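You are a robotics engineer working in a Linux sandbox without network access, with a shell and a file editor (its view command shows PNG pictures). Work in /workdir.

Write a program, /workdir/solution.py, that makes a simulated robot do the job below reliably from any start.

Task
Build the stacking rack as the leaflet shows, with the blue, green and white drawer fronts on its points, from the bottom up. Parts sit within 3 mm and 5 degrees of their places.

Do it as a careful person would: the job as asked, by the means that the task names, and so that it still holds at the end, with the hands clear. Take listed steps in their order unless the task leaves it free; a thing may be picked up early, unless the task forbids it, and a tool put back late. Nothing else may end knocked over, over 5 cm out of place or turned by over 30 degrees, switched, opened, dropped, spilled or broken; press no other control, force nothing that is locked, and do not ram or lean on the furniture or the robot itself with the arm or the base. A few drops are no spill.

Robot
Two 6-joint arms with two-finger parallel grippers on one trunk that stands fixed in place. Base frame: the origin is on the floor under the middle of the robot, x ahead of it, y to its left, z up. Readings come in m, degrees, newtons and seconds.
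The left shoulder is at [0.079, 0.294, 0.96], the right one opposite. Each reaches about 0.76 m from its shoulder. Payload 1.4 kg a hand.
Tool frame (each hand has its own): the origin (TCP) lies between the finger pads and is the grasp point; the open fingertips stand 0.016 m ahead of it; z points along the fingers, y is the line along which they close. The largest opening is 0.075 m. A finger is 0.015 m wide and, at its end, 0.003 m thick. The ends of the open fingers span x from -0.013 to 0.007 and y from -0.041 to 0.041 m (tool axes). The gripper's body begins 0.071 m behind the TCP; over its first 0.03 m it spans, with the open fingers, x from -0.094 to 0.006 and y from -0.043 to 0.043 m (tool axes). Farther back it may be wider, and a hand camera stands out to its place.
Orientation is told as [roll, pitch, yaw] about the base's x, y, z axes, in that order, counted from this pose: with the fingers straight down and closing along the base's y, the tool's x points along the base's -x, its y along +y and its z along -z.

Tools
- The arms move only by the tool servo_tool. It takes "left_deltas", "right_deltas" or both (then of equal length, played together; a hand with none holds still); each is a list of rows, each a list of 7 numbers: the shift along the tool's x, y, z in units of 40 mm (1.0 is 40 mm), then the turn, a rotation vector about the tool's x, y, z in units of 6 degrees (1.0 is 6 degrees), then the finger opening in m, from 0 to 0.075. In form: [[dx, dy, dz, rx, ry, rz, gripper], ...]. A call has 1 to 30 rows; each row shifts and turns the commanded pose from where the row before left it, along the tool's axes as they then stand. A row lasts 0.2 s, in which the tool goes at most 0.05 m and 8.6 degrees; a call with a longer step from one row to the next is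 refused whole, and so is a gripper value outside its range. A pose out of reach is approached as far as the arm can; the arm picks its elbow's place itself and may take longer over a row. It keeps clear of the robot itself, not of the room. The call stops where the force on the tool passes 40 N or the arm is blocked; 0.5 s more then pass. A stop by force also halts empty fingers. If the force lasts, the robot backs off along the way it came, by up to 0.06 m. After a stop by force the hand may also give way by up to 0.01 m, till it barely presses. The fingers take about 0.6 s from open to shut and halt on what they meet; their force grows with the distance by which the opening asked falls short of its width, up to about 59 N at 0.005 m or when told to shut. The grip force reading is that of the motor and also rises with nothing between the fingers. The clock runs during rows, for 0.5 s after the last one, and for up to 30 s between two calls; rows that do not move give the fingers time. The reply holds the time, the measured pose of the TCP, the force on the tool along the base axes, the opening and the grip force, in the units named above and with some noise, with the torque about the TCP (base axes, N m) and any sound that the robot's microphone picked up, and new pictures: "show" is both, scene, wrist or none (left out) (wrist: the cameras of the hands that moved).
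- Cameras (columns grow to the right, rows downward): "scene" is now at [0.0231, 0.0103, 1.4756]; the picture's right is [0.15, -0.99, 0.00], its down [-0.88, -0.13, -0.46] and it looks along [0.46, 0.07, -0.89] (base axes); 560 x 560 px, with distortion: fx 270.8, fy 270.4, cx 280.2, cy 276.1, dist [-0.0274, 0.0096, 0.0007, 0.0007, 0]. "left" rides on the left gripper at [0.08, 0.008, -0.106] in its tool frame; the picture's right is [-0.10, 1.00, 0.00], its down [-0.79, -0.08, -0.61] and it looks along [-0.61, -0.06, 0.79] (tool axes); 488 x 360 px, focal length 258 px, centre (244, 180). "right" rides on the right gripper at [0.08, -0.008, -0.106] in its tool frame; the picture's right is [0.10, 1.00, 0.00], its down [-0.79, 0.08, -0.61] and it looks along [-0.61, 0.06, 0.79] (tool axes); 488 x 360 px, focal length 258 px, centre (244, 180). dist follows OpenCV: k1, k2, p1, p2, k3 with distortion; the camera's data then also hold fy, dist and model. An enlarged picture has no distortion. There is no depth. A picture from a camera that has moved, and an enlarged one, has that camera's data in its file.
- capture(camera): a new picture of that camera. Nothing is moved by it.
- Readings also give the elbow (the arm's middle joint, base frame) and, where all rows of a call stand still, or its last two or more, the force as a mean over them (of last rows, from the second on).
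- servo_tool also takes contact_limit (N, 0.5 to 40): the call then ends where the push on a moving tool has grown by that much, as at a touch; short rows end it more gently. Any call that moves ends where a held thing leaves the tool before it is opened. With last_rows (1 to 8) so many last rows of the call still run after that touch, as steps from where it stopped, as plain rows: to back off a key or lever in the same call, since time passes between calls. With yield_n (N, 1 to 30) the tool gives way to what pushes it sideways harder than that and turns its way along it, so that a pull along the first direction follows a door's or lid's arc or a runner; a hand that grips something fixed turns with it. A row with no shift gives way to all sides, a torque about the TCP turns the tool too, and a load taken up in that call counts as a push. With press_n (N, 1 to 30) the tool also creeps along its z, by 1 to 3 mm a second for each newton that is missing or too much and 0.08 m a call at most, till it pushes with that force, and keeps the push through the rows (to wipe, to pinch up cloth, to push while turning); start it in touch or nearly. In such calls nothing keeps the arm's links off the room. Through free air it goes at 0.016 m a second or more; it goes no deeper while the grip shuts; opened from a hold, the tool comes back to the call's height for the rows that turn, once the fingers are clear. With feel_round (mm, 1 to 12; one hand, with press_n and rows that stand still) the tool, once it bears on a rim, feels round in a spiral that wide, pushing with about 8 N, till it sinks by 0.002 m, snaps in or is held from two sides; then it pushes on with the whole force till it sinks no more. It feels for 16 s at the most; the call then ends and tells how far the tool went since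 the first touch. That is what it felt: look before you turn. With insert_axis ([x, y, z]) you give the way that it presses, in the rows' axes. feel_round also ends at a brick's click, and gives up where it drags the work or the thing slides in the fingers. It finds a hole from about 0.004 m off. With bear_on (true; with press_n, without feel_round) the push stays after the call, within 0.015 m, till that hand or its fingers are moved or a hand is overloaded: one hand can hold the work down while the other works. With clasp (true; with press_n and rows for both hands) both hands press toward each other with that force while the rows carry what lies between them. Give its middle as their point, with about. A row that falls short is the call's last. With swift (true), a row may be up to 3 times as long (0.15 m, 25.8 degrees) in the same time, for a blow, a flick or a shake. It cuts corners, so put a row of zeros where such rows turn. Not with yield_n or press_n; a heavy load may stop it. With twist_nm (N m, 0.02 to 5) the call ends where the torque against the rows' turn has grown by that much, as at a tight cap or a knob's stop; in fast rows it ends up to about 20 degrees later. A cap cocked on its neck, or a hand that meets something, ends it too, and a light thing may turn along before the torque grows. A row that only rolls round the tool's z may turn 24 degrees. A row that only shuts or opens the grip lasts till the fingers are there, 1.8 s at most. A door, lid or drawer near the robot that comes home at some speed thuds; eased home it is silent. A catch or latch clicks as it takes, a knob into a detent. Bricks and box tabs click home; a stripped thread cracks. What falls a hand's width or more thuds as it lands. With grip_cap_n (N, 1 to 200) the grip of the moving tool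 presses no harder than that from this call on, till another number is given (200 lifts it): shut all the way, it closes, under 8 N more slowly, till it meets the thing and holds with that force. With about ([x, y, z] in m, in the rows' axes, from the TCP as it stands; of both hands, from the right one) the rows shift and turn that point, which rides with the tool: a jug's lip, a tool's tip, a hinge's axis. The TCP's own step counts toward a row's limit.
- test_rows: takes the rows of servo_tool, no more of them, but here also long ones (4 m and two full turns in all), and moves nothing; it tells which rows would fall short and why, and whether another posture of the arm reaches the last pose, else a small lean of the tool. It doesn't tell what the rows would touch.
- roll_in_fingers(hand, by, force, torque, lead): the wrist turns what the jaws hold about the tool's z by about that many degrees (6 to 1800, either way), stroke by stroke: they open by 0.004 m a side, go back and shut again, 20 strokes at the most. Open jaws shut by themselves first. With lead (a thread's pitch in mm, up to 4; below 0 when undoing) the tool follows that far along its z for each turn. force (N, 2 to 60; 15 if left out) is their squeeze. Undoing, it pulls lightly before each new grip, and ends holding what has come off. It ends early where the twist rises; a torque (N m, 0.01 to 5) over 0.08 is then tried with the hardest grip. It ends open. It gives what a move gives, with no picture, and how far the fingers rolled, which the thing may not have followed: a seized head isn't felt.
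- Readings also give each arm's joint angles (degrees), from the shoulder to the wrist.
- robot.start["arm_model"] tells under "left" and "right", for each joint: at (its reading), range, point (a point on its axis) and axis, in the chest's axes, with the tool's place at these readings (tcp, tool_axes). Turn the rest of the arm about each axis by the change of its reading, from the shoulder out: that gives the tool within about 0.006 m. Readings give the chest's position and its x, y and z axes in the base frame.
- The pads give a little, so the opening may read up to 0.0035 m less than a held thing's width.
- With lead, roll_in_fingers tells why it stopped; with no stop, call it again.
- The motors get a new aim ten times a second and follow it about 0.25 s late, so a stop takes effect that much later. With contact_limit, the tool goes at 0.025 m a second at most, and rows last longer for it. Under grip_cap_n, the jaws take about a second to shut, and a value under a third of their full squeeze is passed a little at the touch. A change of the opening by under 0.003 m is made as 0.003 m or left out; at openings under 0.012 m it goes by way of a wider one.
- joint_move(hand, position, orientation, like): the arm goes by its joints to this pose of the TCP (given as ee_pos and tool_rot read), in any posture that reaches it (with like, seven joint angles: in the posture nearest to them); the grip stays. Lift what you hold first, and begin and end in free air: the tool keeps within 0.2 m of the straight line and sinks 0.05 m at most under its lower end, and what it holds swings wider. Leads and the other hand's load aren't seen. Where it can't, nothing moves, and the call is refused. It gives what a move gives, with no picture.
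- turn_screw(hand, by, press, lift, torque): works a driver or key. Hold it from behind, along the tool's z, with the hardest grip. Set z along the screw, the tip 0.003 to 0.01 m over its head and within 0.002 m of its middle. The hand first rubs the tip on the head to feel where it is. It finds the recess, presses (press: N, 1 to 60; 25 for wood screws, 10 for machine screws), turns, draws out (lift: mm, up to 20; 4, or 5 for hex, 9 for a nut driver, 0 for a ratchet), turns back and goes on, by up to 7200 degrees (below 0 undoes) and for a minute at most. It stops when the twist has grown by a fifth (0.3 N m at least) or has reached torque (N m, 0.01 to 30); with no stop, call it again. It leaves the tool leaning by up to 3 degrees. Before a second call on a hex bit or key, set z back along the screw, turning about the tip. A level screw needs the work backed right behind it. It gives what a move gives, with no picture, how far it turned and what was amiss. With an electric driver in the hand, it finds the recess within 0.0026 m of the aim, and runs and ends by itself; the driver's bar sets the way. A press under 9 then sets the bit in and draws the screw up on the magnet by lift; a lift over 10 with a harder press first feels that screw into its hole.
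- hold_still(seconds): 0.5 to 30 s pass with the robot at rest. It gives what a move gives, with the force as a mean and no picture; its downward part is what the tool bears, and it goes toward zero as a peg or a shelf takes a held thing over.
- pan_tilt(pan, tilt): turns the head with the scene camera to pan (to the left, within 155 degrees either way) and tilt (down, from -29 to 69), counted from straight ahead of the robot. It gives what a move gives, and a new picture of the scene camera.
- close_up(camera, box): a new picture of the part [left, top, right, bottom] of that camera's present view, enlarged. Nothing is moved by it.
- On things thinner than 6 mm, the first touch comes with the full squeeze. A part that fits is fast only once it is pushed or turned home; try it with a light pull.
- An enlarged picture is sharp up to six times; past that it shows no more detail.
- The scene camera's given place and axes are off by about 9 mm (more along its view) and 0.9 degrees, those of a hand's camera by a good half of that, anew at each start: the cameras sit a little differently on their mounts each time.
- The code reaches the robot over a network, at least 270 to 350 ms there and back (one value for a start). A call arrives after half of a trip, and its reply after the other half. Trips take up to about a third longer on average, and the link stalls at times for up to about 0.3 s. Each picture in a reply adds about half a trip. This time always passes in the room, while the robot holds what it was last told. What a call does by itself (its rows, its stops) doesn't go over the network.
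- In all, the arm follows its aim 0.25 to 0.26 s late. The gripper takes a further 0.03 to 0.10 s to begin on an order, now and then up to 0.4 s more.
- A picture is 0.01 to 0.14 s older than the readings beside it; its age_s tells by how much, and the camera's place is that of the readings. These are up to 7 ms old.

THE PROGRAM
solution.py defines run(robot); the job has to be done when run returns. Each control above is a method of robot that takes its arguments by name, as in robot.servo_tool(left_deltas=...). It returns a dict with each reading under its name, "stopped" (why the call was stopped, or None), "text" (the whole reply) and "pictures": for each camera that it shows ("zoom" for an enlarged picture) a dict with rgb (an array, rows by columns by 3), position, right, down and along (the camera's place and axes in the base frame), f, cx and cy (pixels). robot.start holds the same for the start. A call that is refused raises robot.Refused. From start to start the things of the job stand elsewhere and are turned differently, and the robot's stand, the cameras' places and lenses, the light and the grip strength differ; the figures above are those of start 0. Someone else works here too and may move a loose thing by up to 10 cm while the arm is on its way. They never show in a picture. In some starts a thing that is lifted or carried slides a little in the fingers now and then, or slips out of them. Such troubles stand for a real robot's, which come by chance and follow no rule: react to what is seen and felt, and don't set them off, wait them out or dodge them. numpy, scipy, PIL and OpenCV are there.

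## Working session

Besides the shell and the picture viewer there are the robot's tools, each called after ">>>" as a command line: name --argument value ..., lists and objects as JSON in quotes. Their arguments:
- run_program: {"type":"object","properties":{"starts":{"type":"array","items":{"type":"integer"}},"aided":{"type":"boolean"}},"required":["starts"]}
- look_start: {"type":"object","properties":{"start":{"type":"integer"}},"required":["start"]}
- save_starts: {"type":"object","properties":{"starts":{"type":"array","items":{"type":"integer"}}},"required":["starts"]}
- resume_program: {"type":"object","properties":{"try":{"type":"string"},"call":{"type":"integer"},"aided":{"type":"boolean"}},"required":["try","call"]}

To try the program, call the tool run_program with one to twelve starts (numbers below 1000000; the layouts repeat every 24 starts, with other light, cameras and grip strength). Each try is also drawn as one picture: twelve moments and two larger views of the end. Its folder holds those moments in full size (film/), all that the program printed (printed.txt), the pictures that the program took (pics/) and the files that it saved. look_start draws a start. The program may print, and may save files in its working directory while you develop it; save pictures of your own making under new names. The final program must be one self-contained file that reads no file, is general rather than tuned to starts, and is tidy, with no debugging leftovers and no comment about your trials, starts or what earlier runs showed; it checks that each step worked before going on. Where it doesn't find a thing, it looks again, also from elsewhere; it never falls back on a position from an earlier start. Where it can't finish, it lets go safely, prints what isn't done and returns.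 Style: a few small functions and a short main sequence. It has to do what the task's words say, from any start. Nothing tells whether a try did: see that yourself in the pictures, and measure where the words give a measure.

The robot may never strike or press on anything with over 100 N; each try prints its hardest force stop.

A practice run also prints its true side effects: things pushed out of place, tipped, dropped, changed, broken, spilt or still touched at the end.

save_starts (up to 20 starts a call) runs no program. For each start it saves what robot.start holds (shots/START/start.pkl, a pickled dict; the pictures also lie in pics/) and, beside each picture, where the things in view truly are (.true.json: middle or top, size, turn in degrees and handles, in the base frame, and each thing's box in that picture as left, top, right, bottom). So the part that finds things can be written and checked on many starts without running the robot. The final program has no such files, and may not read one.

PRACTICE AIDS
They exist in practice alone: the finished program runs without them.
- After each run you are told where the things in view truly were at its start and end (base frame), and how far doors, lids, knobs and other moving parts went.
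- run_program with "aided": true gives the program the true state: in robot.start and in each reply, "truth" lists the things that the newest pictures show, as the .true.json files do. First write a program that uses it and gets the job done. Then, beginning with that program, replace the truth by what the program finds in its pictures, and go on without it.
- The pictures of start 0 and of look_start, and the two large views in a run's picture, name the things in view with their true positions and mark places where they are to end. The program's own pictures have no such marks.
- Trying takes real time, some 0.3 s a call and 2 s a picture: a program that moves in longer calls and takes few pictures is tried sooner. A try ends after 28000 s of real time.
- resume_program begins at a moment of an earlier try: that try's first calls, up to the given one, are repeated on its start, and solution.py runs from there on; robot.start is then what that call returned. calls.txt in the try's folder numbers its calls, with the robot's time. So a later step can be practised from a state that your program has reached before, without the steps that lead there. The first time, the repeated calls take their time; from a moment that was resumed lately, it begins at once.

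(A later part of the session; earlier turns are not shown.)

```bash
cd /workdir; cat src/g_arm.py src/h_plan.py
```

```text
# ---------------------------------------------------------------- the arms

STIFFNESS = np.array([80, 80, 80, 10, 10, 10.0])            # N m a radian
SHAKE = np.outer([0.8, -0.62, 0.46, -0.32, 0.2, -0.1, 0], [1, 0, 0, 0, 1, 1]) * DEG  # frees joints from friction
DRIFT = np.diag((np.array([0.15, 0.15, 0.2, 0.25, 0.25, 0.25]) * DEG) ** 2)
LEANS = np.arange(-40, 20) * DEG
CRUISE = 0.11                                               # over the table; clears a standing post
WEIGHTS = {'front': 2.6, 'post': 0.6, 'rail': 0.25, 'tie': 0.3, 'base': 0.0}  # N


def ball_row(a, b, radius):
    """Balls that fill the space between two centres (mm)."""
    count = 1 + int(np.ceil(norm(np.subtract(b, a)) / (1.4 * radius)))
    return np.c_[np.linspace(a, b, count), np.full(count, radius)] * MM


FINGER = np.concatenate([ball_row((6.5 - r, r, z), (back + r, r, z), r) for z, back, r in (
    (14.3, -6.5, 1.7), (10.5, -10, 2.2), (5.5, -14, 2.9), (-1, -19, 3.7), (-9, -26, 4.9), (-19, -36, 6.5),
    (-32, -52, 9.5), (-50, -92, 14))])
HAND = np.concatenate([*(ball_row((-6, y, -77), (-85, y, -77), 14) for y in (-33, -11, 11, 33)),
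                       ball_row((-44, 0, -110), (-44, 0, -175), 30), ball_row((-85, -15, -97), (-85, 15, -97), 15),
                       ball_row((-5, 0, -122), (65, 0, -122), 9), ball_row((86, -8, -122), (86, 8, -122), 15)])
LINKS = {2: ball_row((0, 0, 0), (0, 0, 252), 38),
         3: np.r_[ball_row((-45, 0, 74), (-80, 0, 74), 32), ball_row((-45, 0, 30), (-45, 0, 30), 35)]}


def place_balls(poses, balls):
    centres = apply(poses, balls[:, :3])
    return np.concatenate([centres, np.broadcast_to(balls[:, 3:], centres.shape[:-1] + (1,))], -1)


def hand_balls(opening):
    finger = FINGER + [0, opening / 2, 0, 0]
    return np.r_[finger, finger * [1, -1, 1, 1], HAND]


class Arm:
    """One arm: where its tool truly is, and how to bring it somewhere.

    Joint angles are those of the readings; poses are true ones.
    """

    def __init__(self, robot, world, side):
        self.robot, self.world, self.side, self.held = robot, world, side, None
        belief, start = world.belief, robot.start
        self.linkage = Linkage(start['arm_model'][side], np.array(start['chest position']))
        self.root = Frame(belief, None, np.eye(4), spread(2, 2, 2, 0.1, 0.1, 0.1))
        self.offset, self.drift = Angles(belief, np.eye(6) * (2.5 * DEG) ** 2), Angles(belief, DRIFT)
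        self.aim = self.reading(start)
        self.q, self.width = self.linkage.inverse(self.aim), start[side + '_grip_width']
        self.opening, self.lag = self.width, np.zeros(6)
        mount = invert(self.aim) @ camera_pose(start['pictures'][side])
        self.camera = Frame(belief, self, mount, spread(4, 4, 5, 0.7, 0.7, 0.7))
        self.home = np.array([90 if side == 'left' else -90, 0, 80, 80, 0, 0]) * DEG

    def reading(self, reply):
        pose = shift(*reply[self.side + '_ee_pos'])
        pose[:3, :3] = Rotation.from_euler('xyz', reply[self.side + '_tool_rot'], degrees=True).as_matrix()
        return pose @ turn(1, np.pi)

    def true(self, q):
        return q + self.offset.value + self.drift.value

    def pose(self, q=None):
        return self.root.pose() @ self.linkage.forward(self.true(self.q if q is None else q))

    def jacobian(self):
        out = self.root.jacobian()
        out[:, self.offset.slot] = out[:, self.drift.slot] = adjoint(self.root.pose()) @ self.linkage.screws(self.true(self.q))
        return out

    def joints(self, poses):
        return self.linkage.inverse(invert(self.root.pose()) @ poses) - self.true(0)

    def room(self, q):
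        """The angle that is left to the nearest joint limit, or to a nearly straight elbow."""
        straight = np.minimum(q, self.true(q))[..., 2] - self.linkage.bend - 10 * DEG
        return np.minimum(np.minimum(q - self.linkage.low, self.linkage.high - q).min(-1), straight)

    def allowed(self, q, margin):
        return np.clip(q, self.linkage.low + margin + 8 * DEG * np.eye(6)[2], self.linkage.high - margin)

    def nearest(self, poses):
        """Joint angles for poses in free air; to reach them, the tool leans about its TCP as little as will do."""
        x, y, z = np.moveaxis(poses[..., None, :3, 3], -1, 0)
        pivots = shift(x, y, z) @ turn(2, np.arctan2(y - self.linkage.hub[1], x - self.linkage.hub[0]))
        q = self.joints(pivots @ turn(1, LEANS) @ invert(pivots) @ poses[..., None, :, :])
        best = (np.abs(LEANS) + 8 * np.maximum(2 * DEG - self.room(q), 0)).argmin(-1)
        return self.allowed(np.take_along_axis(q, best[..., None, None], -2)[..., 0, :], 2 * DEG)

    def balls(self, q, opening, load=NO_BALLS):
        """The space that the arm takes up, with a load that is given in the tool's axes."""
        frames = [self.root.pose() @ frame for frame in self.linkage.frames(self.true(q))]
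        return np.concatenate([place_balls(frames[-1], np.r_[hand_balls(opening), load]),
                               *(place_balls(frames[link], balls) for link, balls in LINKS.items())], -2)

    def space(self, q, opening):
        """The arm's balls, each with a margin that grows with its distance from the fingers."""
        balls = self.balls(q, opening)
        far = norm(balls[..., :3] - self.pose(q)[..., None, :3, 3])
        balls[..., 3] += np.clip(0.06 * far - 2 * MM, 0, 0.012)
        return balls

    def droop(self, q):
        """How far the held part's weight bends each joint."""
        if not self.held:
            return np.zeros(6)
        force, centre = WEIGHTS[self.held.kind] * Z, (self.pose(q) @ self.held.local)[:3, 3]
        return self.linkage.screws(self.true(q)).T @ np.r_[force, np.cross(centre, force)] / STIFFNESS

    def drive(self, path, opening=None, rest=1, show=False):
        """Follows joint angles row by row, making up for lag and load. Gives the reply."""
        self.opening = np.clip(self.opening if opening is None else opening, 0, 0.075)
        rows = []
        for q in path:
            if self.room(q) < -20 * DEG:
                raise Trouble(f'the way leads out of the {self.side} arm\'s reach')
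            aim = self.linkage.forward(self.allowed(q + self.lag + self.droop(q), 0.3 * DEG))
            while norm(to_step(invert(self.aim) @ aim)) > 1e-6:
                step = to_step(invert(self.aim) @ aim)
                step /= np.ceil(max(norm(step[:3]) / 0.048, norm(step[3:]) / (8.3 * DEG)))
                rows.append([*(step[:3] / 0.04), *(step[3:] / (6 * DEG)), self.opening])
                self.aim = self.aim @ from_step(step)
        rows += [[0, 0, 0, 0, 0, 0, self.opening]] * max(rest, not rows)
        for first in range(0, len(rows), 30):
            deltas = {self.side + '_deltas': np.array(rows[first:first + 30], float).tolist()}
            reply = self.robot.servo_tool(**deltas, show='wrist' if show and first + 30 >= len(rows) else 'none')
            self.sense(reply)
            if reply['stopped']:
                self.regain(reply)
                raise Trouble(f"the {self.side} arm was stopped: {reply['stopped']}")
        self.world.brush(place_balls(self.pose(), hand_balls(self.width)))
        return reply

    def sense(self, reply):
        q = self.linkage.inverse(self.reading(reply))
        keep = np.exp(-np.abs(q - self.q).max() / (30 * DEG) - 0.01)
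        self.drift.value *= keep
        self.world.belief.loosen(self.drift, (1 - keep ** 2) * DRIFT, keep)
        self.q, self.width = q, reply[self.side + '_grip_width']

    def regain(self, reply):
        """After a stop the robot's aim is unknown, so it is set to where the tool stands."""
        self.aim = self.reading(reply)
        with contextlib.suppress(self.robot.Refused):
            self.sense(self.robot.joint_move(hand=self.side, position=reply[self.side + '_ee_pos'],
                                             orientation=reply[self.side + '_tool_rot'],
                                             like=reply[self.side + '_joint angles']))

    def line(self, goal, step):
        """Joint angles that take the tool straight to the goal."""
        start = self.pose()
        way = to_step(invert(start) @ goal)
        count = int(np.ceil(max(norm(way[:3]) / step, norm(way[3:]) / (4 * DEG), 1e-6)))
        return self.joints(np.array([start @ from_step(way * (i + 1) / count) for i in range(count)]))

    def sweep(self, a, b, step=0.035):
        """Joint angles that lead evenly from one posture to another."""
        poses = self.linkage.forward(np.linspace(a, b, 6))
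        steps = np.array([to_step(invert(one) @ other) for one, other in zip(poses, poses[1:])])
        count = int(np.ceil(5 * max(norm(steps[:, :3]).max(), 0.3 * norm(steps[:, 3:]).max(), 1e-6) / step))
        return np.linspace(a, b, count + 1)[1:]

    def route(self, goal, opening):
        """A path to the goal's joint angles that keeps clear of everything."""
        solids, load = self.world.solids(self.held), NO_BALLS
        if self.held:
            load = apply(self.held.local, self.held.shape.edges[::3, :3])
            load = np.c_[load, np.full(len(load), MM)]
        ends = self.pose(np.array([self.q, goal]))[:, :3, 3]

        @functools.cache
        def tightest(a, b):
            path = self.sweep(a, b, 0.015)
            away = norm(self.pose(path)[:, None, :3, 3] - ends).min(1)
            gaps = self.world.clearance(self.balls(path, opening, load), solids).min(1)
            return gaps[gaps < 0.35 * away - 2 * MM].min(initial=np.inf)

        def stations(q):
            out = turn(2, q[0])[:3, 0]
            moves = np.array([up * Z - back * out for up in (0, 0.03, 0.06, 0.1, 0.15, 0.21) for back in (0, 0.06, 0.14)])
            found = np.r_[[q], self.nearest(shift(*moves[1:].T) @ self.pose(q))]
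            balls = self.balls(found, opening, load)
            low = np.maximum(self.world.table.pose()[2, 3] + CRUISE - (balls[..., 2] - balls[..., 3]).min(1), 0)
            return zip(norm(moves) + 5 * low * (norm(ends[0, :2] - ends[1, :2]) > 0.06), found)

        pairs = sorted(itertools.product(stations(self.q), stations(goal)), key=lambda pair: pair[0][0] + pair[1][0])
        for gap, ((_, a), (_, b)) in itertools.product((0.022, 0.01, 0.003, -0.003), pairs):
            if all(tightest(tuple(one), tuple(other)) > gap for one, other in ((self.q, a), (b, goal), (a, b))):
                return np.concatenate([self.sweep(self.q, a), self.sweep(a, b), self.sweep(b, goal)])
        raise Trouble(f'the {self.side} arm has no clear path')

    def travel(self, goal, opening=None, show=False):
        widest = max(self.width, opening or 0)
        return self.drive(self.route(goal, widest), opening, rest=2, show=show)

    def hover(self, goal, learning):
        """Comes down on the goal from just above it, and learns by how much the joints lag."""
        down = self.joints(shift(z=np.linspace(8 * MM, 0, len(SHAKE))) @ goal)
        reply = self.drive(np.r_[self.line(shift(z=8 * MM) @ goal, 0.025), down + SHAKE], show=True)
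        self.lag = np.clip(self.lag + learning * (down[-1] - self.q), -3 * DEG, 3 * DEG)
        return reply

    def plumb(self, goal, start, end, step, show=False):
        """Moves upright between two heights over the goal."""
        heights = np.linspace(start, end, 1 + int(np.ceil(abs(end - start) / step)))[1:]
        return self.drive(self.joints(shift(z=heights) @ goal), show=show)

    def rise(self, height):
        """Goes straight up, slowly at first, as far as the joints allow."""
        heights = np.r_[3, 6, 10, 15, 21, 28, np.arange(40, 200, 15)] * MM
        return self.drive(self.nearest(shift(z=heights[heights <= height + MM]) @ self.pose()), rest=2, show=True)

    def grip(self, opening, show=False):
        return self.drive([], opening, rest=3, show=show)

    def fingers(self):
        """The balls of the hand that can be in its camera's view."""
        return place_balls(self.pose(), hand_balls(self.width)[:2 * len(FINGER) + 24])

    def look(self, reply, doubts=(), limit=0.5):
        """Brings the world up to date with the hand camera's picture in the reply."""
        return self.world.observe(View(reply['pictures'][self.side], self.camera), self.fingers(), doubts, limit)


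# ---------------------------------------------------------------- grips

GAPE = 14 * MM      # how much wider than a part the fingers open
ASIDE = 4.0         # the cost of having to put a part aside; an easy grip costs about 0.3


class Grips:
    """Ways to hold a kind of part, as tool poses in its axes.

    A grip may come in askew, from its entry pose; the jaws then swing the part square.
    """

    def __init__(self, kind, symmetry, rows):
        self.shape, self.turns = SHAPES[kind], turn(2, np.arange(symmetry) * 2 * np.pi / symmetry)
        own = Solids([(self.shape, np.eye(4))])
        rows = [row for row in rows if (own.distance(apply(row[0], HAND[:, :3]), 0.05) > HAND[:, 3] + 5 * MM).all()]
        self.poses, self.swings, self.widths, self.spans, self.costs = (np.array(column) for column in zip(*rows))
        self.entries = self.swings[:, -1] @ self.poses


def grip_row(x, y, floor, heading, pitch, width, cost=0.0, by_tip=False, skew=0, back=0):
    """A grip at (x, y) with the fingertips at the floor's height, or drawn back from there along the fingers.

    With by_tip the fingertips are at (x, y), and not the TCP.
    """
    tool = turn(1, np.pi - pitch * DEG)
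    tips = apply(tool, np.array([[6.5, 0, 16], [-5, 0, 16], [0, 0, 16]]))
    lead = by_tip * tips[0 if pitch > 15 else 2, 0]
    pose = shift(x * MM, y * MM, (floor - tips[:, 2].min()) * MM) @ turn(2, heading * DEG) @ shift(-lead * MM) @ tool
    swing = shift(x * MM) @ turn(2, np.linspace(0, skew, 4) * DEG) @ shift(-x * MM)
    span = width / np.cos(skew * DEG) + 30 * abs(np.tan(skew * DEG))
    return pose @ shift(z=-back * MM), swing, width * MM, span * MM, cost + 0.6 * ((pitch - 15) / 40) ** 2 + abs(skew) / 30


PITCHES = (-40, -25, -10, 0, 10, 18, 26, 34, 42, 48, 54)
GRIPS = {
    'base': Grips('base', 2, [grip_row(x, y, 24, heading, pitch, 10) for x, y in PINS[:2]
                              for heading in range(0, 360, 20) for pitch in (0, 15, 30, 42, 50)]),
    'rail': Grips('rail', 2, [*(grip_row(x, 0, 3, 0, pitch, 26, (x / 50) ** 2, True)
                                for x in (-68, -45, -20, 0, 20, 45) for pitch in PITCHES),
                              *(grip_row(x, 0, 3, 0, pitch, 26, (x / 50) ** 2, True, skew)
                                for x in (-58, -30, 0) for pitch in PITCHES[5:-1] for skew in (-35, -20, 20, 35))]),
    'tie': Grips('tie', 2, [grip_row(x, 0, 6.5, 0, pitch, 25, ((x + 32) / 25) ** 2 + (pitch / 45) ** 2, True)
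                            for x in (-70, -45, -32, -12, 12) for pitch in PITCHES]),
    'post': Grips('post', 24, [*(grip_row(0, 0, 35, 0, pitch, 22) for pitch in PITCHES),
                               *(grip_row(0, 0, 35, 0, pitch, 22, 1.5, back=11) for pitch in (-42, -36, 54, 60))]),
    'front': Grips('front', 2, [grip_row(0, 0, 22, heading, pitch, 22, abs(np.cos(heading * DEG)) ** 0.5 * (pitch / 32) ** 2)
                                for heading in range(0, 180, 15) for pitch in PITCHES[2:]]),
}
RAKES = Grips('tie', 2, [grip_row(-72, 0, 3, 0, pitch, 25, 0, True) for pitch in PITCHES[5:]])
PRESSES = Grips('tie', 2, [grip_row(x, 0, 12, heading, pitch, 0, abs(x) / 30, True)
                           for x in (0, -20) for heading in range(0, 180, 30) for pitch in PITCHES[3:-1]])


class Scene:
    """What has to be kept clear of: fixed things, and parts that can be put aside at a cost."""

    def __init__(self, world, fixed, movable=()):
        self.world, self.placed, self.fixed = world, fixed, Solids(fixed)
        self.movable = {part: Solids([part.placed()]) for part in movable}

    def gaps(self, balls):
        return {part: solids.distance(balls[..., :3], 0.07) - balls[..., 3] for part, solids in self.movable.items()}

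    def blockers(self, balls):
        return [part for part, gaps in self.gaps(balls).items() if gaps.min() <= 0]

    def arm_cost(self, balls):
        """A cost for each set of balls that grows as things come near; infinite if a fixed thing is in the way."""
        def nearness(gaps):
            cost = 12 * (balls[..., 3] * np.clip(1 - gaps / (16 * MM), 0, 1) ** 3).sum(-1)
            return np.where(gaps.min(-1) > 0, np.minimum(cost, ASIDE - 1), np.inf)

        return (nearness(self.world.clearance(balls, self.fixed))
                + sum(np.minimum(nearness(gaps), ASIDE) for gaps in self.gaps(balls).values()))

    def ground_cost(self, balls):
        """The same for a part that slides over the table."""
        edge = np.minimum(self.world.inland[cells(balls)], self.world.leeway[cells(balls)])
        free = (np.minimum(edge, self.fixed.distance(balls[..., :3], 0.07)) > balls[..., 3]).all(-1)
        return np.where(free, 0, np.inf) + sum(ASIDE * (gaps.min(-1) <= 0) for gaps in self.gaps(balls).values())


def ground(shape, poses, margin):
    """Balls that cover the ground under a run of poses."""
    balls = place_balls(poses, shape.ground + [0, 0, 0, margin])
    return balls.reshape(balls.shape[:-3] + (-1, 4))


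def posture_cost(arm, tools, rise):
    """Joint angles for the tool poses, and a cost that grows near the limits, there or the rise higher."""
    q = arm.joints(tools)
    room = np.minimum(arm.room(q), arm.room(arm.joints(shift(z=rise) @ tools)) + 2 * DEG)
    return q, np.where(room > 4 * DEG, 2 * np.exp(-np.abs(room) / (6 * DEG)), np.inf)


def grip_costs(arms, grips, pose, scene=None, taking=False, useful=None, rise=0.02, gape=GAPE):
    """How awkward each arm, turn of the part and grip is at the pose; infinite where it can't be."""
    poses = pose[..., None, :, :] @ grips.turns
    costs = np.full(pose.shape[:-2] + (len(arms), len(grips.turns), len(grips.poses)), np.inf)
    for i, arm in enumerate(arms):
        chosen = np.flatnonzero(np.isfinite(grips.costs if useful is None else useful[i]))
        tools = poses[..., None, :, :] @ (grips.entries if taking else grips.poses)[chosen]
        q, cost = posture_cost(arm, tools, rise)
        openings = (grips.spans if taking else grips.widths)[chosen] + gape
        for opening in np.unique(openings) if scene else ():
            these = np.isfinite(cost) & (openings == opening)
            if these.any():
                cost[these] += scene.arm_cost(arm.space(q[these], opening))
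        costs[..., i, :, :][..., chosen] = cost + taking * grips.costs[chosen]
    askew = grips.spans > grips.widths
    if scene and taking and askew.any():
        costs[..., askew] += scene.ground_cost(ground(grips.shape, poses[:, None, None] @ grips.swings[askew, 1:], 5 * MM))
    return costs


def cheapest(costs):
    return np.unravel_index(np.argmin(costs), costs.shape)


# ---------------------------------------------------------------- the leaflet

class Descent:
    """How a part is lowered onto a seat (mm).

    It is lined up above the seat to within a tolerance, let go at the drop's height after a push beyond it,
    and has arrived if it is lower than a limit and nearer than the slack.
    """

    def __init__(self, above, tolerance, push, limit, slack=9.0, drop=0, gape=GAPE):
        self.above, self.tolerance, self.push, self.limit = above * MM, tolerance * MM, push * MM, limit * MM
        self.slack, self.drop, self.gape = slack * MM, drop * MM, gape
        self.rise = self.above - self.drop + 8 * MM


DESCENTS = {'rail': Descent(34, 1.4, 2.5, 22), 'post': Descent(22, 1.4, 2.5, 10), 'front': Descent(7, 1.3, 4, 4, slack=2),
            'tie': Descent(22, 1.2, 3.5, 13, drop=11, gape=-5 * MM),
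            'table': Descent(12, 4, 5, 7), 'hook': Descent(12, 2, 2.5, 3)}


class Step:
    """One part's seat in the base's axes, and the part that is in it."""

    def __init__(self, name, x, y, z, heading=0):
        self.name, self.kind = name, name.split()[-1]
        self.seat, self.descent = shift(x * MM, y * MM, z * MM) @ turn(2, heading * DEG), DESCENTS[self.kind]
        self.part, self.tries = None, 0

    def done(self):
        return bool(self.part and self.part.step is self)


def leaflet():
    """The steps in the leaflet's order, in groups whose own order is free.

    A front is also in the group after it, since the fingers may shift it then.
    """
    groups = []
    for name, z in zip(FRONTS, (20, 94, 168)):
        front = Step(name, 0, 0, z + 22)
        groups += [[Step('rail', x, 0, z, 90) for x in (-85, 85)], [front],
                   [front, *(Step('post', x, y, z + 12) for x, y in PINS)]]
    groups[-1][1:] = [Step('tie', 0, y, 180) for y in (-64, 64)]
    return groups


# ---------------------------------------------------------------- plans

class Hold:
    """One arm and one grip: the cheapest in a table of costs by arm, turn of the part and grip."""

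    def __init__(self, arms, grips, costs):
        self.side, twist, self.row = cheapest(costs)
        self.arm, self.grips, self.cost = arms[self.side], grips, costs.min()
        self.turn, self.width, self.span = grips.turns[twist], grips.widths[self.row], grips.spans[self.row]
        self.pose, self.entry = self.turn @ grips.poses[self.row], self.turn @ grips.entries[self.row]

    def only(self, costs):
        """The table with nothing left in it but this arm and grip."""
        kept = np.full_like(costs, np.inf)
        kept[self.side, :, self.row] = costs[self.side, :, self.row]
        return kept

    def space(self, poses, gape=GAPE):
        """What the arm takes up when it holds the part at the poses."""
        return self.arm.space(self.arm.joints(poses @ self.pose), self.width + gape).reshape(-1, 4)

    def entry_space(self, pose):
        """What the arm and the swinging part take up as the part is gripped."""
        swing = ground(self.grips.shape, pose @ self.turn @ self.grips.swings[self.row, 1:], 5 * MM)
        return np.r_[self.arm.space(self.arm.joints(pose @ self.entry), self.span + GAPE),
                     swing if self.span > self.width else NO_BALLS]


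def free_spots(world, shape, solids, avoid, random):
    """Poses on the table that are clear of the solids and of the balls to avoid, and the gap around each."""
    x, y, heading = random.uniform((0.2, -0.7, 0), (0.7, 0.95, np.pi), (8000, 3)).T
    spots = world.table.pose() @ shift(x, y) @ turn(2, heading)
    balls = place_balls(spots, shape.ground)
    edge = np.minimum(world.inland[cells(balls)], world.leeway[cells(balls)]) - 10 * MM
    gaps = (np.minimum(edge, solids.distance(balls[..., :3], 0.07)) - balls[..., 3]).min(1)
    top = world.table.pose()[2, 3] + shape.edges[:, 2].max()
    for ball in avoid[avoid[:, 2] - avoid[:, 3] < top + 10 * MM]:
        near = np.flatnonzero((gaps > 0) & (norm(spots[:, :2, 3] - ball[:2]) < 0.2))
        across = np.maximum(norm(balls[near, :, :2] - ball[:2]) - balls[near, :, 3], 0).min(1)
        gaps[near] = np.minimum(gaps[near], np.hypot(across, max(ball[2] - top, 0)) - ball[3] + 4 * MM)
    kept = np.flatnonzero(gaps > 12 * MM)[:500]
    return spots[kept], gaps[kept]


def trail(pose, point, ways, slowness):
    """Poses through which a part swings into line as it is pulled along each way by one of its points."""
    ways = ways[..., None, :] * np.linspace(0, 1, 9)[:, None]
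    first = bearing(-pose[:3, :2] @ point) - bearing(-ways[..., -1:, :])
    lag = np.tan(first / 2)
    angles = 2 * (np.arctan(lag * np.exp(-norm(ways) / slowness)) - np.arctan(lag))
    return shift(ways[..., 0], ways[..., 1]) @ pose @ shift(*point) @ turn(2, angles) @ shift(*-point)


def hook_pose(rail, point, heading):
    """A tie's pose, sloping down along the heading, with its far hole on the rail's point."""
    return upright(rail @ shift(*point, 16 * MM)) @ turn(2, heading) @ turn(1, 10 * DEG) @ shift(-85 * MM)
```

```bash
cd /workdir; cat src/i_hands.py
```

```text
# ---------------------------------------------------------------- taking and putting

NUDGED = spread(6, 6, 0.2, 0.1, 0.1, 4)
SLID = spread(6, 1.5, 6, 2, 7, 3)
RESTING = spread(1.5, 1.5, 0.1, 0.05, 0.05, 1.5)
UNSURE = spread(1, 1, 3, 1.5, 1.5, 0.7)
RAISED = spread(0.5, 0.5, 6, 2, 2, 0.3)
PINNED = spread(0.35, 0.35, 0.2, 0.15, 0.15, 0.2)
DRAGGED = spread(12, 12, 0.1, 0.05, 0.05, 8)
FEELERS = np.array([[0, 0], [0, 0], [2.5, 0], [-2.5, 0], [0, 2], [0, -2]]) * MM   # ahead and aside, try by try


def approach(arm, tool, height, opening=None):
    """Travels to a place well above the tool pose, and takes a picture there."""
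    return arm.travel(arm.nearest(shift(z=height) @ tool), opening, show=True)


def check_place(arm, reply, part, doubt=NUDGED):
    """Looks at a part that is not held, and at everything else in sight."""
    if arm.look(reply, {part: part.doubt(doubt)}).get(part, 0) < 0.5:
        part.misses += 2
        raise Trouble(f'the {part.name} is not where it was expected')


def check_hold(arm, reply, target=None):
    """Looks at the held part, which may have slid, and at the part that it is to go onto."""
    part = arm.held
    arm.world.belief.loosen(part, part.carry(spread(0.4, 0.1, 0.4, 0.1, 0.3, 0.15), arm.pose()))
    shares = arm.look(reply, {part: part.carry(SLID, arm.pose())})
    if shares.get(part, 0) < 0.45 or arm.width < 3 * MM:
        raise Trouble(f'the {part.name} has slipped')
    below = [share for other, share in shares.items() if target in (other, other.parent)]
    if isinstance(target, Part) and (not below or np.mean(below) < 0.5):
        target.misses += 2
        raise Trouble(f'the {target.name} is not where it was expected')


def reach_for(arm, part, entry, opening, tolerance=1.8 * MM):
    """Brings the fingers down to the entry pose on the part."""
    def miss():
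        return (arm.pose() - part.pose() @ entry)[:3, 3]

    check_place(arm, approach(arm, part.pose() @ entry, 0.07, opening), part)
    for learning in (1.0, 0.6, 0.5, 0.5):
        check_place(arm, arm.hover(shift(z=0.022) @ part.pose() @ entry, learning), part)
        if norm(miss()[:2]) < tolerance and abs(miss()[2] - 0.022) < 3 * MM:
            break
    arm.plumb(part.pose() @ entry, 0.022, 0, 6 * MM)
    if miss()[2] > 1.5 * MM:
        arm.plumb(part.pose() @ entry, 0, -min(miss()[2], 5 * MM), 0.01)


def clasp(hold, part):
    """Shuts the fingers on the part. Gives its pose in the tool's axes."""
    arm = hold.arm
    reach_for(arm, part, hold.entry, hold.span + GAPE)
    sits = invert(arm.pose()) @ part.pose() @ hold.entry @ invert(hold.pose)
    sits[1, 3] = invert(hold.pose)[1, 3]
    arm.grip(0.0)
    if not hold.width - 5 * MM < arm.width < hold.width + 3 * MM:
        arm.grip(hold.span + GAPE)
        raise Trouble(f'the fingers missed the {part.name}')
    return sits


def take(hold, part):
    """Grips the part, lifts it, and checks how it sits in the fingers."""
    arm, sits = hold.arm, clasp(hold, part)
    part.attach(arm, arm.pose() @ sits, spread(2, 0.7, 2, 1, 1.5, 1.5), arm.pose())
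    arm.held = part
    check_hold(arm, arm.rise(0.04))


def misfit(part, seat):
    """How far the part's ends are from the seat: sideways, and in height."""
    half = 0.8 * part.shape.solids[0, 3]
    ends = np.array([[-half, 0, 0], [half, 0, 0]])
    misses = apply(part.pose(), ends) - apply(seat, ends)
    return norm(misses[:, :2]).max(), misses[:, 2].max()


def best_turn(arm, seat, descent):
    """Of the held part's equal poses at the seat, the one that suits the arm best."""
    part, world = arm.held, arm.world
    turns = GRIPS[part.kind].turns
    tools = shift(z=descent.drop) @ seat @ turns @ invert(part.local)
    q = arm.joints(tools)
    room = np.minimum(arm.room(q), arm.room(arm.joints(shift(z=descent.above - descent.drop) @ tools)) + 2 * DEG)
    costs = np.where(room > -2 * DEG, np.exp(-np.maximum(room, -2 * DEG) / (4 * DEG)) * 2, np.inf)
    gaps = world.clearance(arm.balls(q, arm.width + descent.gape), world.solids(part))
    costs += np.where(gaps.min(1) > -2.5 * MM, np.exp(-np.maximum(gaps, 0) / (6 * MM)).mean(1) * 30, np.inf)
    if not np.isfinite(costs.min()):
        raise Trouble(f'the {part.name} cannot be brought to its place as it is held')
    return turns[costs.argmin()]


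def line_up(arm, frame, seat, descent):
    """Holds the part right above the seat, by sight."""
    for learning in (1.0, 0.6, 0.5, 0.4, 0.4, 0.4):
        goal = frame.pose() @ seat @ invert(arm.held.local)
        check_hold(arm, arm.hover(shift(z=descent.above) @ goal, learning))
        aside, height = misfit(arm.held, frame.pose() @ seat)
        if aside < descent.tolerance and abs(height - descent.above) < 3 * MM:
            return


def put(arm, frame, seat, descent):
    """Lowers the held part onto a seat that is given in the frame's axes. Gives the seat as it was met.

    Before each try it is held off to the outside, where the camera can see the pins.
    """
    part = arm.held
    seat = seat @ best_turn(arm, frame.pose() @ seat, descent)
    outside = shift(*0.025 * unit(seat[:3, 3] * (X + Y)) * (frame is arm.world.base))
    for ahead, aside in FEELERS:
        check_hold(arm, approach(arm, frame.pose() @ outside @ seat @ invert(part.local), descent.above + 0.03), frame)
        across = unit(arm.pose()[:3, 1] * (X + Y))
        aim = shift(*(ahead * np.cross(across, Z) + aside * across) @ frame.pose()[:3, :3]) @ seat
        line_up(arm, frame, aim, descent)
        goal = frame.pose() @ aim @ invert(part.local)
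        check_hold(arm, arm.plumb(goal, descent.above, descent.drop - descent.push, 3 * MM, show=True))
        aside, height = misfit(part, frame.pose() @ seat)
        if aside < descent.slack and height < descent.limit:
            return seat
        check_hold(arm, arm.rise(descent.above - height + 0.01))
        arm.world.belief.loosen(frame, spread(1, 1, 0, 0, 0, 0.5) * isinstance(frame, Part))
    raise Trouble(f'the {part.name} does not go home')


def release(arm, frame, seat, cov, gape=GAPE):
    """Opens the fingers, draws them up, and looks for the part at the seat."""
    part = arm.held
    arm.grip(arm.width + max(gape + 2 * MM, 3.5 * MM))
    arm.held = None
    part.attach(frame, frame.pose() @ seat, cov, upright(frame.pose() @ seat))
    check_place(arm, arm.rise(0.055), part, 4 * cov)


def set_down(arm, spot):
    """Puts the held part on the table."""
    table = arm.world.table
    release(arm, table, put(arm, table, invert(table.pose()) @ spot, DESCENTS['table']), RESTING)


def let_go(arm):
    """Lowers the held part onto whatever is under it, and opens the fingers."""
    part = arm.held
    points = apply(shift(z=-np.arange(0, 0.4, 4 * MM)) @ part.pose(), part.shape.edges[:, :3])
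    gaps = np.minimum(points[..., 2] - arm.world.table.pose()[2, 3], arm.world.solids(part).distance(points, 0.07))
    depths = np.arange((gaps.min(1) < 0).argmax() + 1) * 4 * MM
    with contextlib.suppress(Trouble):
        arm.drive(arm.nearest(shift(z=-depths) @ arm.pose()))
    arm.grip(arm.width + GAPE)
    arm.held, part.found = None, False
    arm.rise(0.055)


def press(hold, part, seat):
    """Pushes a part that hangs on its pins down to the seat, with shut fingers."""
    arm = hold.arm
    reach_for(arm, part, hold.entry, 0.0)
    arm.plumb(part.pose() @ hold.entry, 0, -misfit(part, seat)[1] - 12 * MM, 4 * MM)
    part.attach(part.parent, seat, UNSURE, seat)
    arm.rise(0.01)
    check_place(arm, arm.rise(0.055), part, 4 * UNSURE)


def drag(hold, part, poses):
    """Slides the part over the table. The joints give under the load, so the aim leads by as much."""
    arm, table = hold.arm, hold.arm.world.table
    tools = poses @ invert(poses[0]) @ part.pose()
    sits = clasp(hold, part)
    way = arm.joints(tools @ invert(sits))
    count = 1 + int(norm((poses[-1] - poses[0])[:3, 3]) / 0.05)
    path = np.concatenate([way[:1], *(np.linspace(a, b, count + 1)[1:] for a, b in zip(way, way[1:])), way[[-1, -1]]])
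    try:
        for a, b in zip(path, path[1:]):
            arm.drive(np.linspace(a, b, 3)[1:])
            arm.lag = np.clip(0.93 * arm.lag + 0.7 * (b - arm.q), -8 * DEG, 8 * DEG)
    finally:
        arm.lag = np.zeros(6)
        arm.drive([arm.q])
        pose = arm.pose() @ sits
        pose = table.pose() @ shift(*pose[:2, 3]) @ turn(2, bearing(pose[:, 0]))
        part.attach(table, pose, DRAGGED, pose)
        arm.grip(hold.span + 2 * GAPE)
    arm.rise(0.1)
    part.misses = 2


def pull(arm, rail, point, heading, way):
    """Hooks the held tie over one of the rail's points, and pulls the rail along the way."""
    table = arm.world.table
    hook = put(arm, rail, invert(rail.pose()) @ hook_pose(rail.pose(), point, heading), DESCENTS['hook'])
    tool = shift(z=-2.5 * MM) @ rail.pose() @ hook @ invert(arm.held.local)
    end = trail(rail.pose(), point, way, 0.16)[-1]
    arm.drive(arm.joints(shift(*np.outer(way, np.linspace(0, 1, 2 + int(norm(way) / (6 * MM))))) @ tool))
    rail.attach(table, end, spread(4, 4, 0.1, 0.05, 0.05, 15), upright(end @ shift(*point)))
    check_place(arm, arm.rise(0.055), rail)
```

```bash
cd /workdir; cat src/j_job.py
```

```text
# ---------------------------------------------------------------- the job

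# Postures for learning an arm's errors: turn aside, distance, height, pitch, side tilt, roll.
SIGHTS = [(0, 0.30, 0.24, 0, 0, 0), (-20, 0.38, 0.19, 10, 15, 45), (20, 0.38, 0.19, 10, -15, -45),
          (0, 0.48, 0.17, 25, 0, 0), (0, 0.28, 0.15, 20, 0, 0)]
SURE = 0.7          # the share of a part's edges that has to match for it to be surely in its place
HANDY = 1.2         # the cost of the hardest seat, up to which the base stands well


class Job:
    """Decides what to do next. Each move's method does one thing, and gives True once nothing is left to do."""

    def __init__(self, robot):
        self.robot, self.world, self.head = robot, World(), None
        self.arms = [Arm(robot, self.world, side) for side in ('left', 'right')]
        self.base, self.site = self.world.base, None
        self.groups = leaflet()
        self.steps = list(dict.fromkeys(step for group in self.groups for step in group))
        self.random, self.failures = np.random.default_rng(0), 0

    # Looking

    def park(self, *but):
        for arm in self.arms:
            if arm not in but and np.abs(arm.q - arm.home).max() > 8 * DEG:
                arm.travel(arm.home)

    def head_view(self):
        self.park()
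        picture = mosaic(self.robot, 'scene', (0, 185, 370), (90, 275), 190, 190)
        self.head = self.head or Frame(self.world.belief, None, camera_pose(picture), spread(9, 9, 15, 1, 1, 1))
        return View(picture, self.head)

    def survey(self, latest=()):
        """Checks the loose and the latest fitted parts with the head, and seeks those that are not in their places."""
        world, view = self.world, self.head_view()
        doubts = {part: part.doubt(4 * UNSURE) for part in world.loose() if part.parent is self.base}
        doubts.update({part: part.doubt(RAISED) for part in latest if not part.slides()})
        shares = world.observe(view, doubts=doubts, limit=2)
        if shares.get(self.base, 1) < SURE:
            detect_rack(world, view)
            shares = world.observe(view, doubts=doubts, limit=2)
        unsure = [part for part in (*world.loose(), *latest) if shares.get(part, 1) < SURE]
        for part in unsure:
            part.found = False
        detect(world, view, LOOKS)
        for part in unsure:
            part.found = part.found or shares[part] > 0.4
            part.step = part.step if part.found else None
        for part in world.parts:
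            part.misses = 0

    def sight(self, arm, ahead, distance, height, pitch, tilt=0, roll=0):
        """Takes the hand to a place over the table, and takes a picture there."""
        pose = (shift(*arm.linkage.hub[:2], self.world.table.pose()[2, 3] + height) @ turn(2, ahead)
                @ shift(distance) @ turn(1, np.pi - pitch * DEG) @ turn(0, tilt * DEG) @ turn(2, roll * DEG))
        self.park(arm)
        return arm.travel(arm.nearest(pose), show=True)

    def prepare(self):
        """Maps the table, and looks at the parts from several postures, which tells the arms' and cameras' errors."""
        world = self.world
        self.robot.pan_tilt(pan=12, tilt=57)
        view = self.head_view()
        detect(world, view, [name for name in LOOKS if name != 'post'])
        if not world.known():
            raise Trouble('no parts are to be seen')
        for _ in range(3):
            map_table(world, view)
            detect(world, view, LOOKS)
        for arm in self.arms[::-1]:
            places = np.array([part.pose()[:2, 3] for part in world.known()]) - arm.linkage.hub[:2]
            ahead = bearing((places / norm(places)[:, None] ** 4).sum(0))
            for aside, *posture in SIGHTS:
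                arm.look(self.sight(arm, ahead + aside * DEG, *posture), limit=0.7)
        if world.missing():
            self.seek()
        return True

    def seek(self):
        """Looks for the missing parts from elsewhere, with the hands' cameras."""
        for arm, ahead, pitch in itertools.product(self.arms, (-35, 0, 35), (-15, 15)):
            if self.world.missing():
                with contextlib.suppress(Trouble):
                    self.sight(arm, (ahead + self.random.uniform(-12, 12)) * DEG, 0.36, 0.29, pitch)
                    view = View(mosaic(self.robot, arm.side, (0, 240), (0, 130), 248, 183), arm.camera)
                    self.world.observe(view, arm.fingers(), limit=0.7)
                    detect(self.world, view, LOOKS, arm.fingers())

    # Weighing the choices

    def scene(self, part, keep=()):
        """Everything but the part; loose parts can be put aside unless they are to be kept."""
        movable = self.world.loose(part, *keep)
        return Scene(self.world, [other.placed() for other in self.world.known(part, *movable)], movable)

    def rack_pose(self):
        return self.base.pose() if self.site is None else self.site

    def rack(self, last):
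        """The rack as it will stand when that step's turn has come."""
        earlier = self.steps[:self.steps.index(last)]
        return [(self.base.shape, self.rack_pose()), *((SHAPES[step.kind], self.rack_pose() @ step.seat) for step in earlier)]

    def last_step(self, part):
        return [step for step in self.steps if step.name == part.name][-1]

    def picks(self, part, scene, grips=None):
        """The costs of taking the part; after failures they are shuffled a little, so that other ways get tried."""
        costs = grip_costs(self.arms, grips or GRIPS[part.kind], part.pose(), scene, taking=True)
        return costs + 0.6 * min(self.failures, 4) * self.random.random(costs.shape)

    def seat_costs(self, step, scene):
        pose = shift(z=step.descent.drop) @ self.rack_pose() @ step.seat
        return grip_costs(self.arms, GRIPS[step.kind], pose, scene, rise=step.descent.rise, gape=step.descent.gape)

    def find_spot(self, part, grips, picks, avoid=NO_BALLS, step=None):
        """The best place on the table for the part: the cost of getting it there and onward, the pose, the hold."""
        step = step or self.last_step(part)
        others = [other.placed() for other in self.world.known(part)]
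        now, later = Scene(self.world, others), Scene(self.world, others + self.rack(step))
        seats = np.minimum(self.seat_costs(step, Scene(self.world, self.rack(step))).min(1, keepdims=True), ASIDE + 2)
        spots, gaps = free_spots(self.world, part.shape, later.fixed, avoid, self.random)

        def costs(i, now=None, later=None):
            there = grip_costs(self.arms, grips, spots[i], now, useful=picks.min(1)).min(-2, keepdims=True)
            onward = (grip_costs(self.arms, GRIPS[part.kind], spots[i], later, taking=True) + seats).min()
            return picks + there + onward + 3 * np.exp(-gaps[i] / 0.015)

        rough = np.array([costs(i).min() for i in range(len(spots))])
        best = np.inf, None, None
        for i in np.argsort(rough)[:60]:
            if rough[i] < best[0] - 0.4:
                hold = Hold(self.arms, grips, costs(i, now, later))
                best = min(best, (hold.cost, spots[i], hold), key=lambda option: option[0])
        return best

    def plan_pull(self, rail, scene):
        """The best way to rake the rail into reach: cost, hold on the tie, tie, point, heading, way, space."""
        shares, pulls = np.linspace(0, 1, 5), []
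        for arm, point in itertools.product(self.arms, np.outer(POINTS, X[:2]) * MM):
            out = (rail.pose() @ shift(*point))[:2, 3] - arm.linkage.hub[:2]
            for aside, length in itertools.product((-60, -30, 0, 30, 60), (0.05, 0.1, 0.16)) if norm(out) < 0.85 else ():
                way = -length * turn(2, bearing(out) + aside * DEG)[:3, 0]
                poses = np.array([trail(rail.pose(), point, way, slowness)[2::2] for slowness in (0.11, 0.3)])
                swept = ground(rail.shape, poses.reshape(-1, 4, 4), 10 * MM)
                cost = scene.ground_cost(swept) + 5 * length + abs(aside) / 90
                if np.isfinite(cost):
                    cost += np.mean([min(grip_costs(self.arms, GRIPS['rail'], pose, scene, True).min(), 3 * ASIDE)
                                     for pose in poses[:, -1]])
                    pulls.append((cost, arm, point, bearing(out), way, swept))
        best = (np.inf,)
        for tie in (part for part in self.world.loose() if part.kind == 'tie'):
            picks = self.picks(tie, self.scene(tie, [rail]), RAKES)
            rest = Scene(self.world, scene.placed, [part for part in scene.movable if part is not tie])
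            for cost, arm, point, ahead, way, swept in sorted(pulls, key=lambda option: option[0]):
                for heading in ahead + np.array([0, -25, 25]) * DEG if cost + picks.min() < best[0] else ():
                    ties = shift(*np.outer(way, shares)) @ hook_pose(rail.pose(), point, heading)
                    held = place_balls(ties, tie.shape.ground + [0, 0, 0, 3 * MM])
                    costs = grip_costs(self.arms, RAKES, ties, rest)[:, :, :1].max(0) + picks
                    costs[1 - self.arms.index(arm)] = np.inf
                    hold = Hold(self.arms, RAKES, costs + cost + rest.ground_cost(held.reshape(-1, 4)))
                    if hold.cost < best[0]:
                        space = np.r_[swept, held.reshape(-1, 4), hold.space(ties @ hold.turn)]
                        best = hold.cost, hold, tie, point, heading, way, space
        return best

    def plan_site(self):
        """The best way to pull the base by a pin to where its seats are in easy reach: cost, path, hold, space."""
        start, scene, grips = self.base.pose(), self.scene(self.base), GRIPS['base']
        ways = np.outer(np.geomspace(0.03, 0.3, 10), turn(2, np.arange(0, 360, 15) * DEG)[:, :3, 0]).reshape(-1, 3)
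        picks, best = self.picks(self.base, scene), (np.inf,)
        for pin in np.array(PINS) * MM:
            at_pin = np.where(norm((grips.turns[:, None] @ grips.poses)[..., :2, 3] - pin) < MM, picks, np.inf)
            paths = trail(start, pin, ways, 0.22)
            costs = np.array([scene.ground_cost(ground(self.base.shape, path[1:], 14 * MM)) for path in paths]) / 2
            free = np.isfinite(costs)
            sites = self.site_costs(paths[free, -2:]).max(1)
            costs[free] += 8 * norm(ways[free]) + 2 * sites + 2 * (sites > HANDY)
            for i in np.argsort(costs)[:30]:
                if costs[i] + at_pin.min() < best[0] - 0.2:
                    along = grip_costs(self.arms, grips, paths[i, 2::3], scene, useful=at_pin.min(1)).max(0)
                    hold = Hold(self.arms, grips, costs[i] + at_pin + along)
                    if hold.cost < best[0]:
                        space = np.r_[hold.space(paths[i]), ground(self.base.shape, paths[i, 1:], 14 * MM)]
                        best = hold.cost, paths[i], hold, space
        return best

    def site_costs(self, sites):
        """How awkward the hardest of the top seats is, for each pose of the base; failing all else, nearer is better."""
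        worst = 0
        for step in self.steps[-5:]:
            grips = GRIPS[step.kind]
            costs = grip_costs(self.arms[:1], grips, sites @ step.seat, useful=[np.where(grips.costs < 1.5, 0, np.inf)],
                               rise=step.descent.above + 8 * MM)
            worst = np.maximum(worst, (costs + grips.costs).min((-3, -2, -1)))
        return np.minimum(worst, 15 * norm(sites[..., :2, 3] - self.arms[0].linkage.hub[:2]))

    # Moves

    def clear(self, scene, space, keep, avoid=NO_BALLS):
        """Puts aside one of the parts that stand in the space. Gives True if there was none."""
        blockers = scene.blockers(space)
        if blockers:
            part = min(blockers, key=lambda part: self.picks(part, self.scene(part, keep)).min())
            self.put_aside(part, keep, np.r_[avoid, space])
        return not blockers

    def put_aside(self, part, keep=(), avoid=NO_BALLS, step=None):
        scene = self.scene(part, keep)
        picks = self.picks(part, scene)
        if not np.isfinite(picks.min()):
            return self.rake(part, keep, avoid)
        cost, spot, hold = self.find_spot(part, GRIPS[part.kind], picks, avoid, step)
        if not np.isfinite(cost):
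            raise Trouble(f'there is no room to put the {part.name} aside')
        if self.clear(scene, hold.entry_space(part.pose()), (*keep, part), avoid):
            self.park(hold.arm)
            take(hold, part)
            set_down(hold.arm, spot)

    def lay_down(self, arm, avoid=NO_BALLS):
        """Puts what the arm holds on the best free spot."""
        part = arm.held
        grips = Grips(part.kind, len(GRIPS[part.kind].turns), [(invert(part.local), np.eye(4)[None], arm.width, arm.width, 0.0)])
        picks = np.where([[[other is arm]] for other in self.arms], 0, np.inf)
        cost, spot, _ = self.find_spot(part, grips, picks, avoid)
        if not np.isfinite(cost):
            raise Trouble(f'there is no room to put the {part.name} down')
        set_down(arm, spot)

    def rake(self, rail, keep=(), avoid=NO_BALLS):
        """Pulls a rail that is out of reach nearer, with a tie for a hook."""
        plan = self.plan_pull(rail, self.scene(rail, keep)) if rail.kind == 'rail' else (np.inf,)
        if not np.isfinite(plan[0]):
            raise Trouble(f'a {rail.name} is out of reach')
        _, hold, tie, point, heading, way, space = plan
        if self.clear(self.scene(tie, (*keep, rail)), np.r_[space, hold.entry_space(tie.pose())], (*keep, rail, tie), avoid):
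            self.park(hold.arm)
            take(hold, tie)
            pull(hold.arm, rail, point, heading, way)
            self.lay_down(hold.arm, np.r_[avoid, space])

    def move_base(self):
        """Slides the base to where the arm reaches all of its seats."""
        self.site = None
        if not self.base.found:
            self.seek()
        if not self.base.found:
            raise Trouble('the base is not to be seen')
        if self.site_costs(self.base.pose()) < HANDY + 0.3:
            return True
        plan = self.plan_site()
        if not np.isfinite(plan[0]):
            raise Trouble('the base cannot be brought into reach')
        _, path, hold, space = plan
        self.site = path[-1]
        if self.clear(self.scene(self.base), space, ()):
            self.park(hold.arm)
            drag(hold, self.base, path)

    def cut_off(self, part):
        """Whether the growing rack will stand in the way of fetching the part."""
        scene = Scene(self.world, self.rack(self.last_step(part)))
        return (grip_costs(self.arms, GRIPS[part.kind], part.pose(), scene, taking=True).min() > ASIDE
                and (part.kind != 'rail' or self.plan_pull(part, scene)[0] > 2.5 * ASIDE))

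    def rescue(self):
        """Moves a part away that the growing rack would cut off."""
        part = next(filter(self.cut_off, self.world.loose()), None)
        return part is None or self.put_aside(part)

    def fit(self, group):
        """Works toward the group's next step: its front first, then the farthest."""
        left = [step for step in group if not step.done()]
        if not left:
            return self.inspect(group)
        far = {step: norm((self.base.pose() @ step.seat)[:2, 3] - self.arms[0].linkage.hub[:2]) for step in left}
        step = max(left, key=lambda step: (step.kind == 'front', far[step]))
        stock = [part for part in self.world.loose() if part.name == step.name]
        if not stock:
            self.seek()
            raise Trouble(f'a {step.name} was not to be seen')
        grips, options = GRIPS[step.kind], []
        later = Scene(self.world, self.rack(self.last_step(stock[0])))
        for part in stock:
            scene = self.scene(part)
            picks, seats = self.picks(part, scene), self.seat_costs(step, scene)
            hold = Hold(self.arms, grips, picks + seats.min(1, keepdims=True))
            urgent = grip_costs(self.arms, grips, part.pose(), later, taking=True).min() > ASIDE
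            cost = min(hold.cost, picks.min() + ASIDE + 1.5) - 2 * urgent
            options.append((cost, part, scene, hold, Hold(self.arms, grips, hold.only(seats)), picks.min()))
        cost, part, scene, hold, seated, pick = min(options, key=lambda option: option[0])
        if not np.isfinite(cost):
            return self.rake(min(stock, key=lambda part: min(norm(part.pose()[:2, 3] - arm.linkage.hub[:2]) for arm in self.arms)))
        if hold.cost > pick + ASIDE + 1.5:
            return self.put_aside(part, step=step)
        seat = shift(z=step.descent.drop) @ self.base.pose() @ step.seat
        space = np.r_[hold.entry_space(part.pose()), seated.space(seat, step.descent.gape), ground(part.shape, seat[None], 0)]
        if self.clear(scene, space, (part,)):
            self.park(hold.arm)
            take(hold, part)
            self.mount(hold.arm, step)

    def mount(self, arm, step):
        """Puts the held part on the rack."""
        part = arm.held
        self.world.belief.loosen(self.base, spread(0.4, 0.4, 0, 0, 0, 0.15))
        seat = put(arm, self.base, step.seat, step.descent)
        release(arm, self.base, seat, RESTING if step.kind == 'front' else UNSURE, step.descent.gape)
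        self.settle(part, step)
        self.failures = 0

    def settle(self, part, step):
        """Presses a part down if it hangs on its pins, and counts it as fitted if it then sits right."""
        def seat():
            seats = self.base.pose() @ step.seat @ GRIPS[step.kind].turns
            return seats[norm((seats - part.pose())[:, :3, 0]).argmin()]

        step.tries += 1
        aside, height = misfit(part, seat())
        if part.kind in ('rail', 'tie') and aside < 3 * MM and 2 * MM < height < step.descent.above - 8 * MM:
            hold = Hold(self.arms, PRESSES, self.picks(part, self.scene(part, self.world.parts), PRESSES))
            if np.isfinite(hold.cost):
                self.park(hold.arm)
                press(hold, part, seat())
                aside, height = misfit(part, seat())
        if aside > 5 * MM or height > 2.5 * MM:
            raise Trouble(f'the {part.name} does not sit right')
        if part.kind != 'front':
            part.attach(self.base, seat(), PINNED, seat())
        step.part, part.step = part, step

    def inspect(self, group):
        """Measures the group's parts with the head. A front that is off its seat counts as loose again."""
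        for step in group:
            self.world.belief.loosen(step.part, RESTING * (step.kind == 'front'))
        self.survey([step.part for step in group])
        off = [step for step in group if step.done()
               and norm((invert(step.seat) @ step.part.local)[:3, 3]) > min(1.5 + 0.3 * step.tries, 2.7) * MM]
        for step in off:
            step.part.step = None
        for step in off:
            if step.kind != 'front':
                self.settle(step.part, step)
        return not off and all(step.done() for step in group)

    def recover(self):
        """Frees the hands after a move that failed."""
        for arm in self.arms:
            if arm.held:
                arm.grip(0.0)
            if arm.held and arm.width < 5 * MM:
                arm.held.found, arm.held = False, None
            if np.abs(arm.q - arm.home).max() > 8 * DEG:
                arm.rise(0.04)
            if arm.held:
                self.lay_down(arm)

    def repeat(self, move, *arguments):
        """Makes the move until nothing is left for it to do; after a failure it frees the hands and looks again."""
        failed = False
        for _ in range(40):
            try:
                if failed:
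                    self.recover()
                if self.head and (failed or any(part.misses > 1 or not part.found for part in self.world.parts if not part.step)):
                    self.survey()
                failed = False
                if move(*arguments):
                    return
            except (Trouble, self.robot.Refused) as trouble:
                print(f'Trouble: {trouble}.')
                failed, self.failures = True, self.failures + 1
                if self.failures > 10:
                    break
        raise Trouble('the work makes no headway')

    def build(self):
        if not any(step.done() for step in self.steps):
            self.repeat(self.move_base)
        for group in self.groups:
            if not all(step.done() for step in group):
                if group is not self.groups[0]:
                    self.repeat(self.rescue)
                self.repeat(self.fit, group)

    def finish(self):
        """Frees the hands, draws them back, and tells what is not done."""
        if any(arm.held for arm in self.arms):
            with contextlib.suppress(Trouble, self.robot.Refused):
                self.recover()
        with contextlib.suppress(Trouble, self.robot.Refused):
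            for arm in self.arms:
                if arm.held:
                    let_go(arm)
            self.park()
        left = [step.name for step in self.steps if not step.done()]
        print('Not fitted: ' + ', '.join(left) + '.' if left else 'The rack is built.')


def run(robot):
    job = Job(robot)
    try:
        job.repeat(job.prepare)
        job.build()
    except Trouble as trouble:
        print(f'Giving up: {trouble}.')
    finally:
        job.finish()
```

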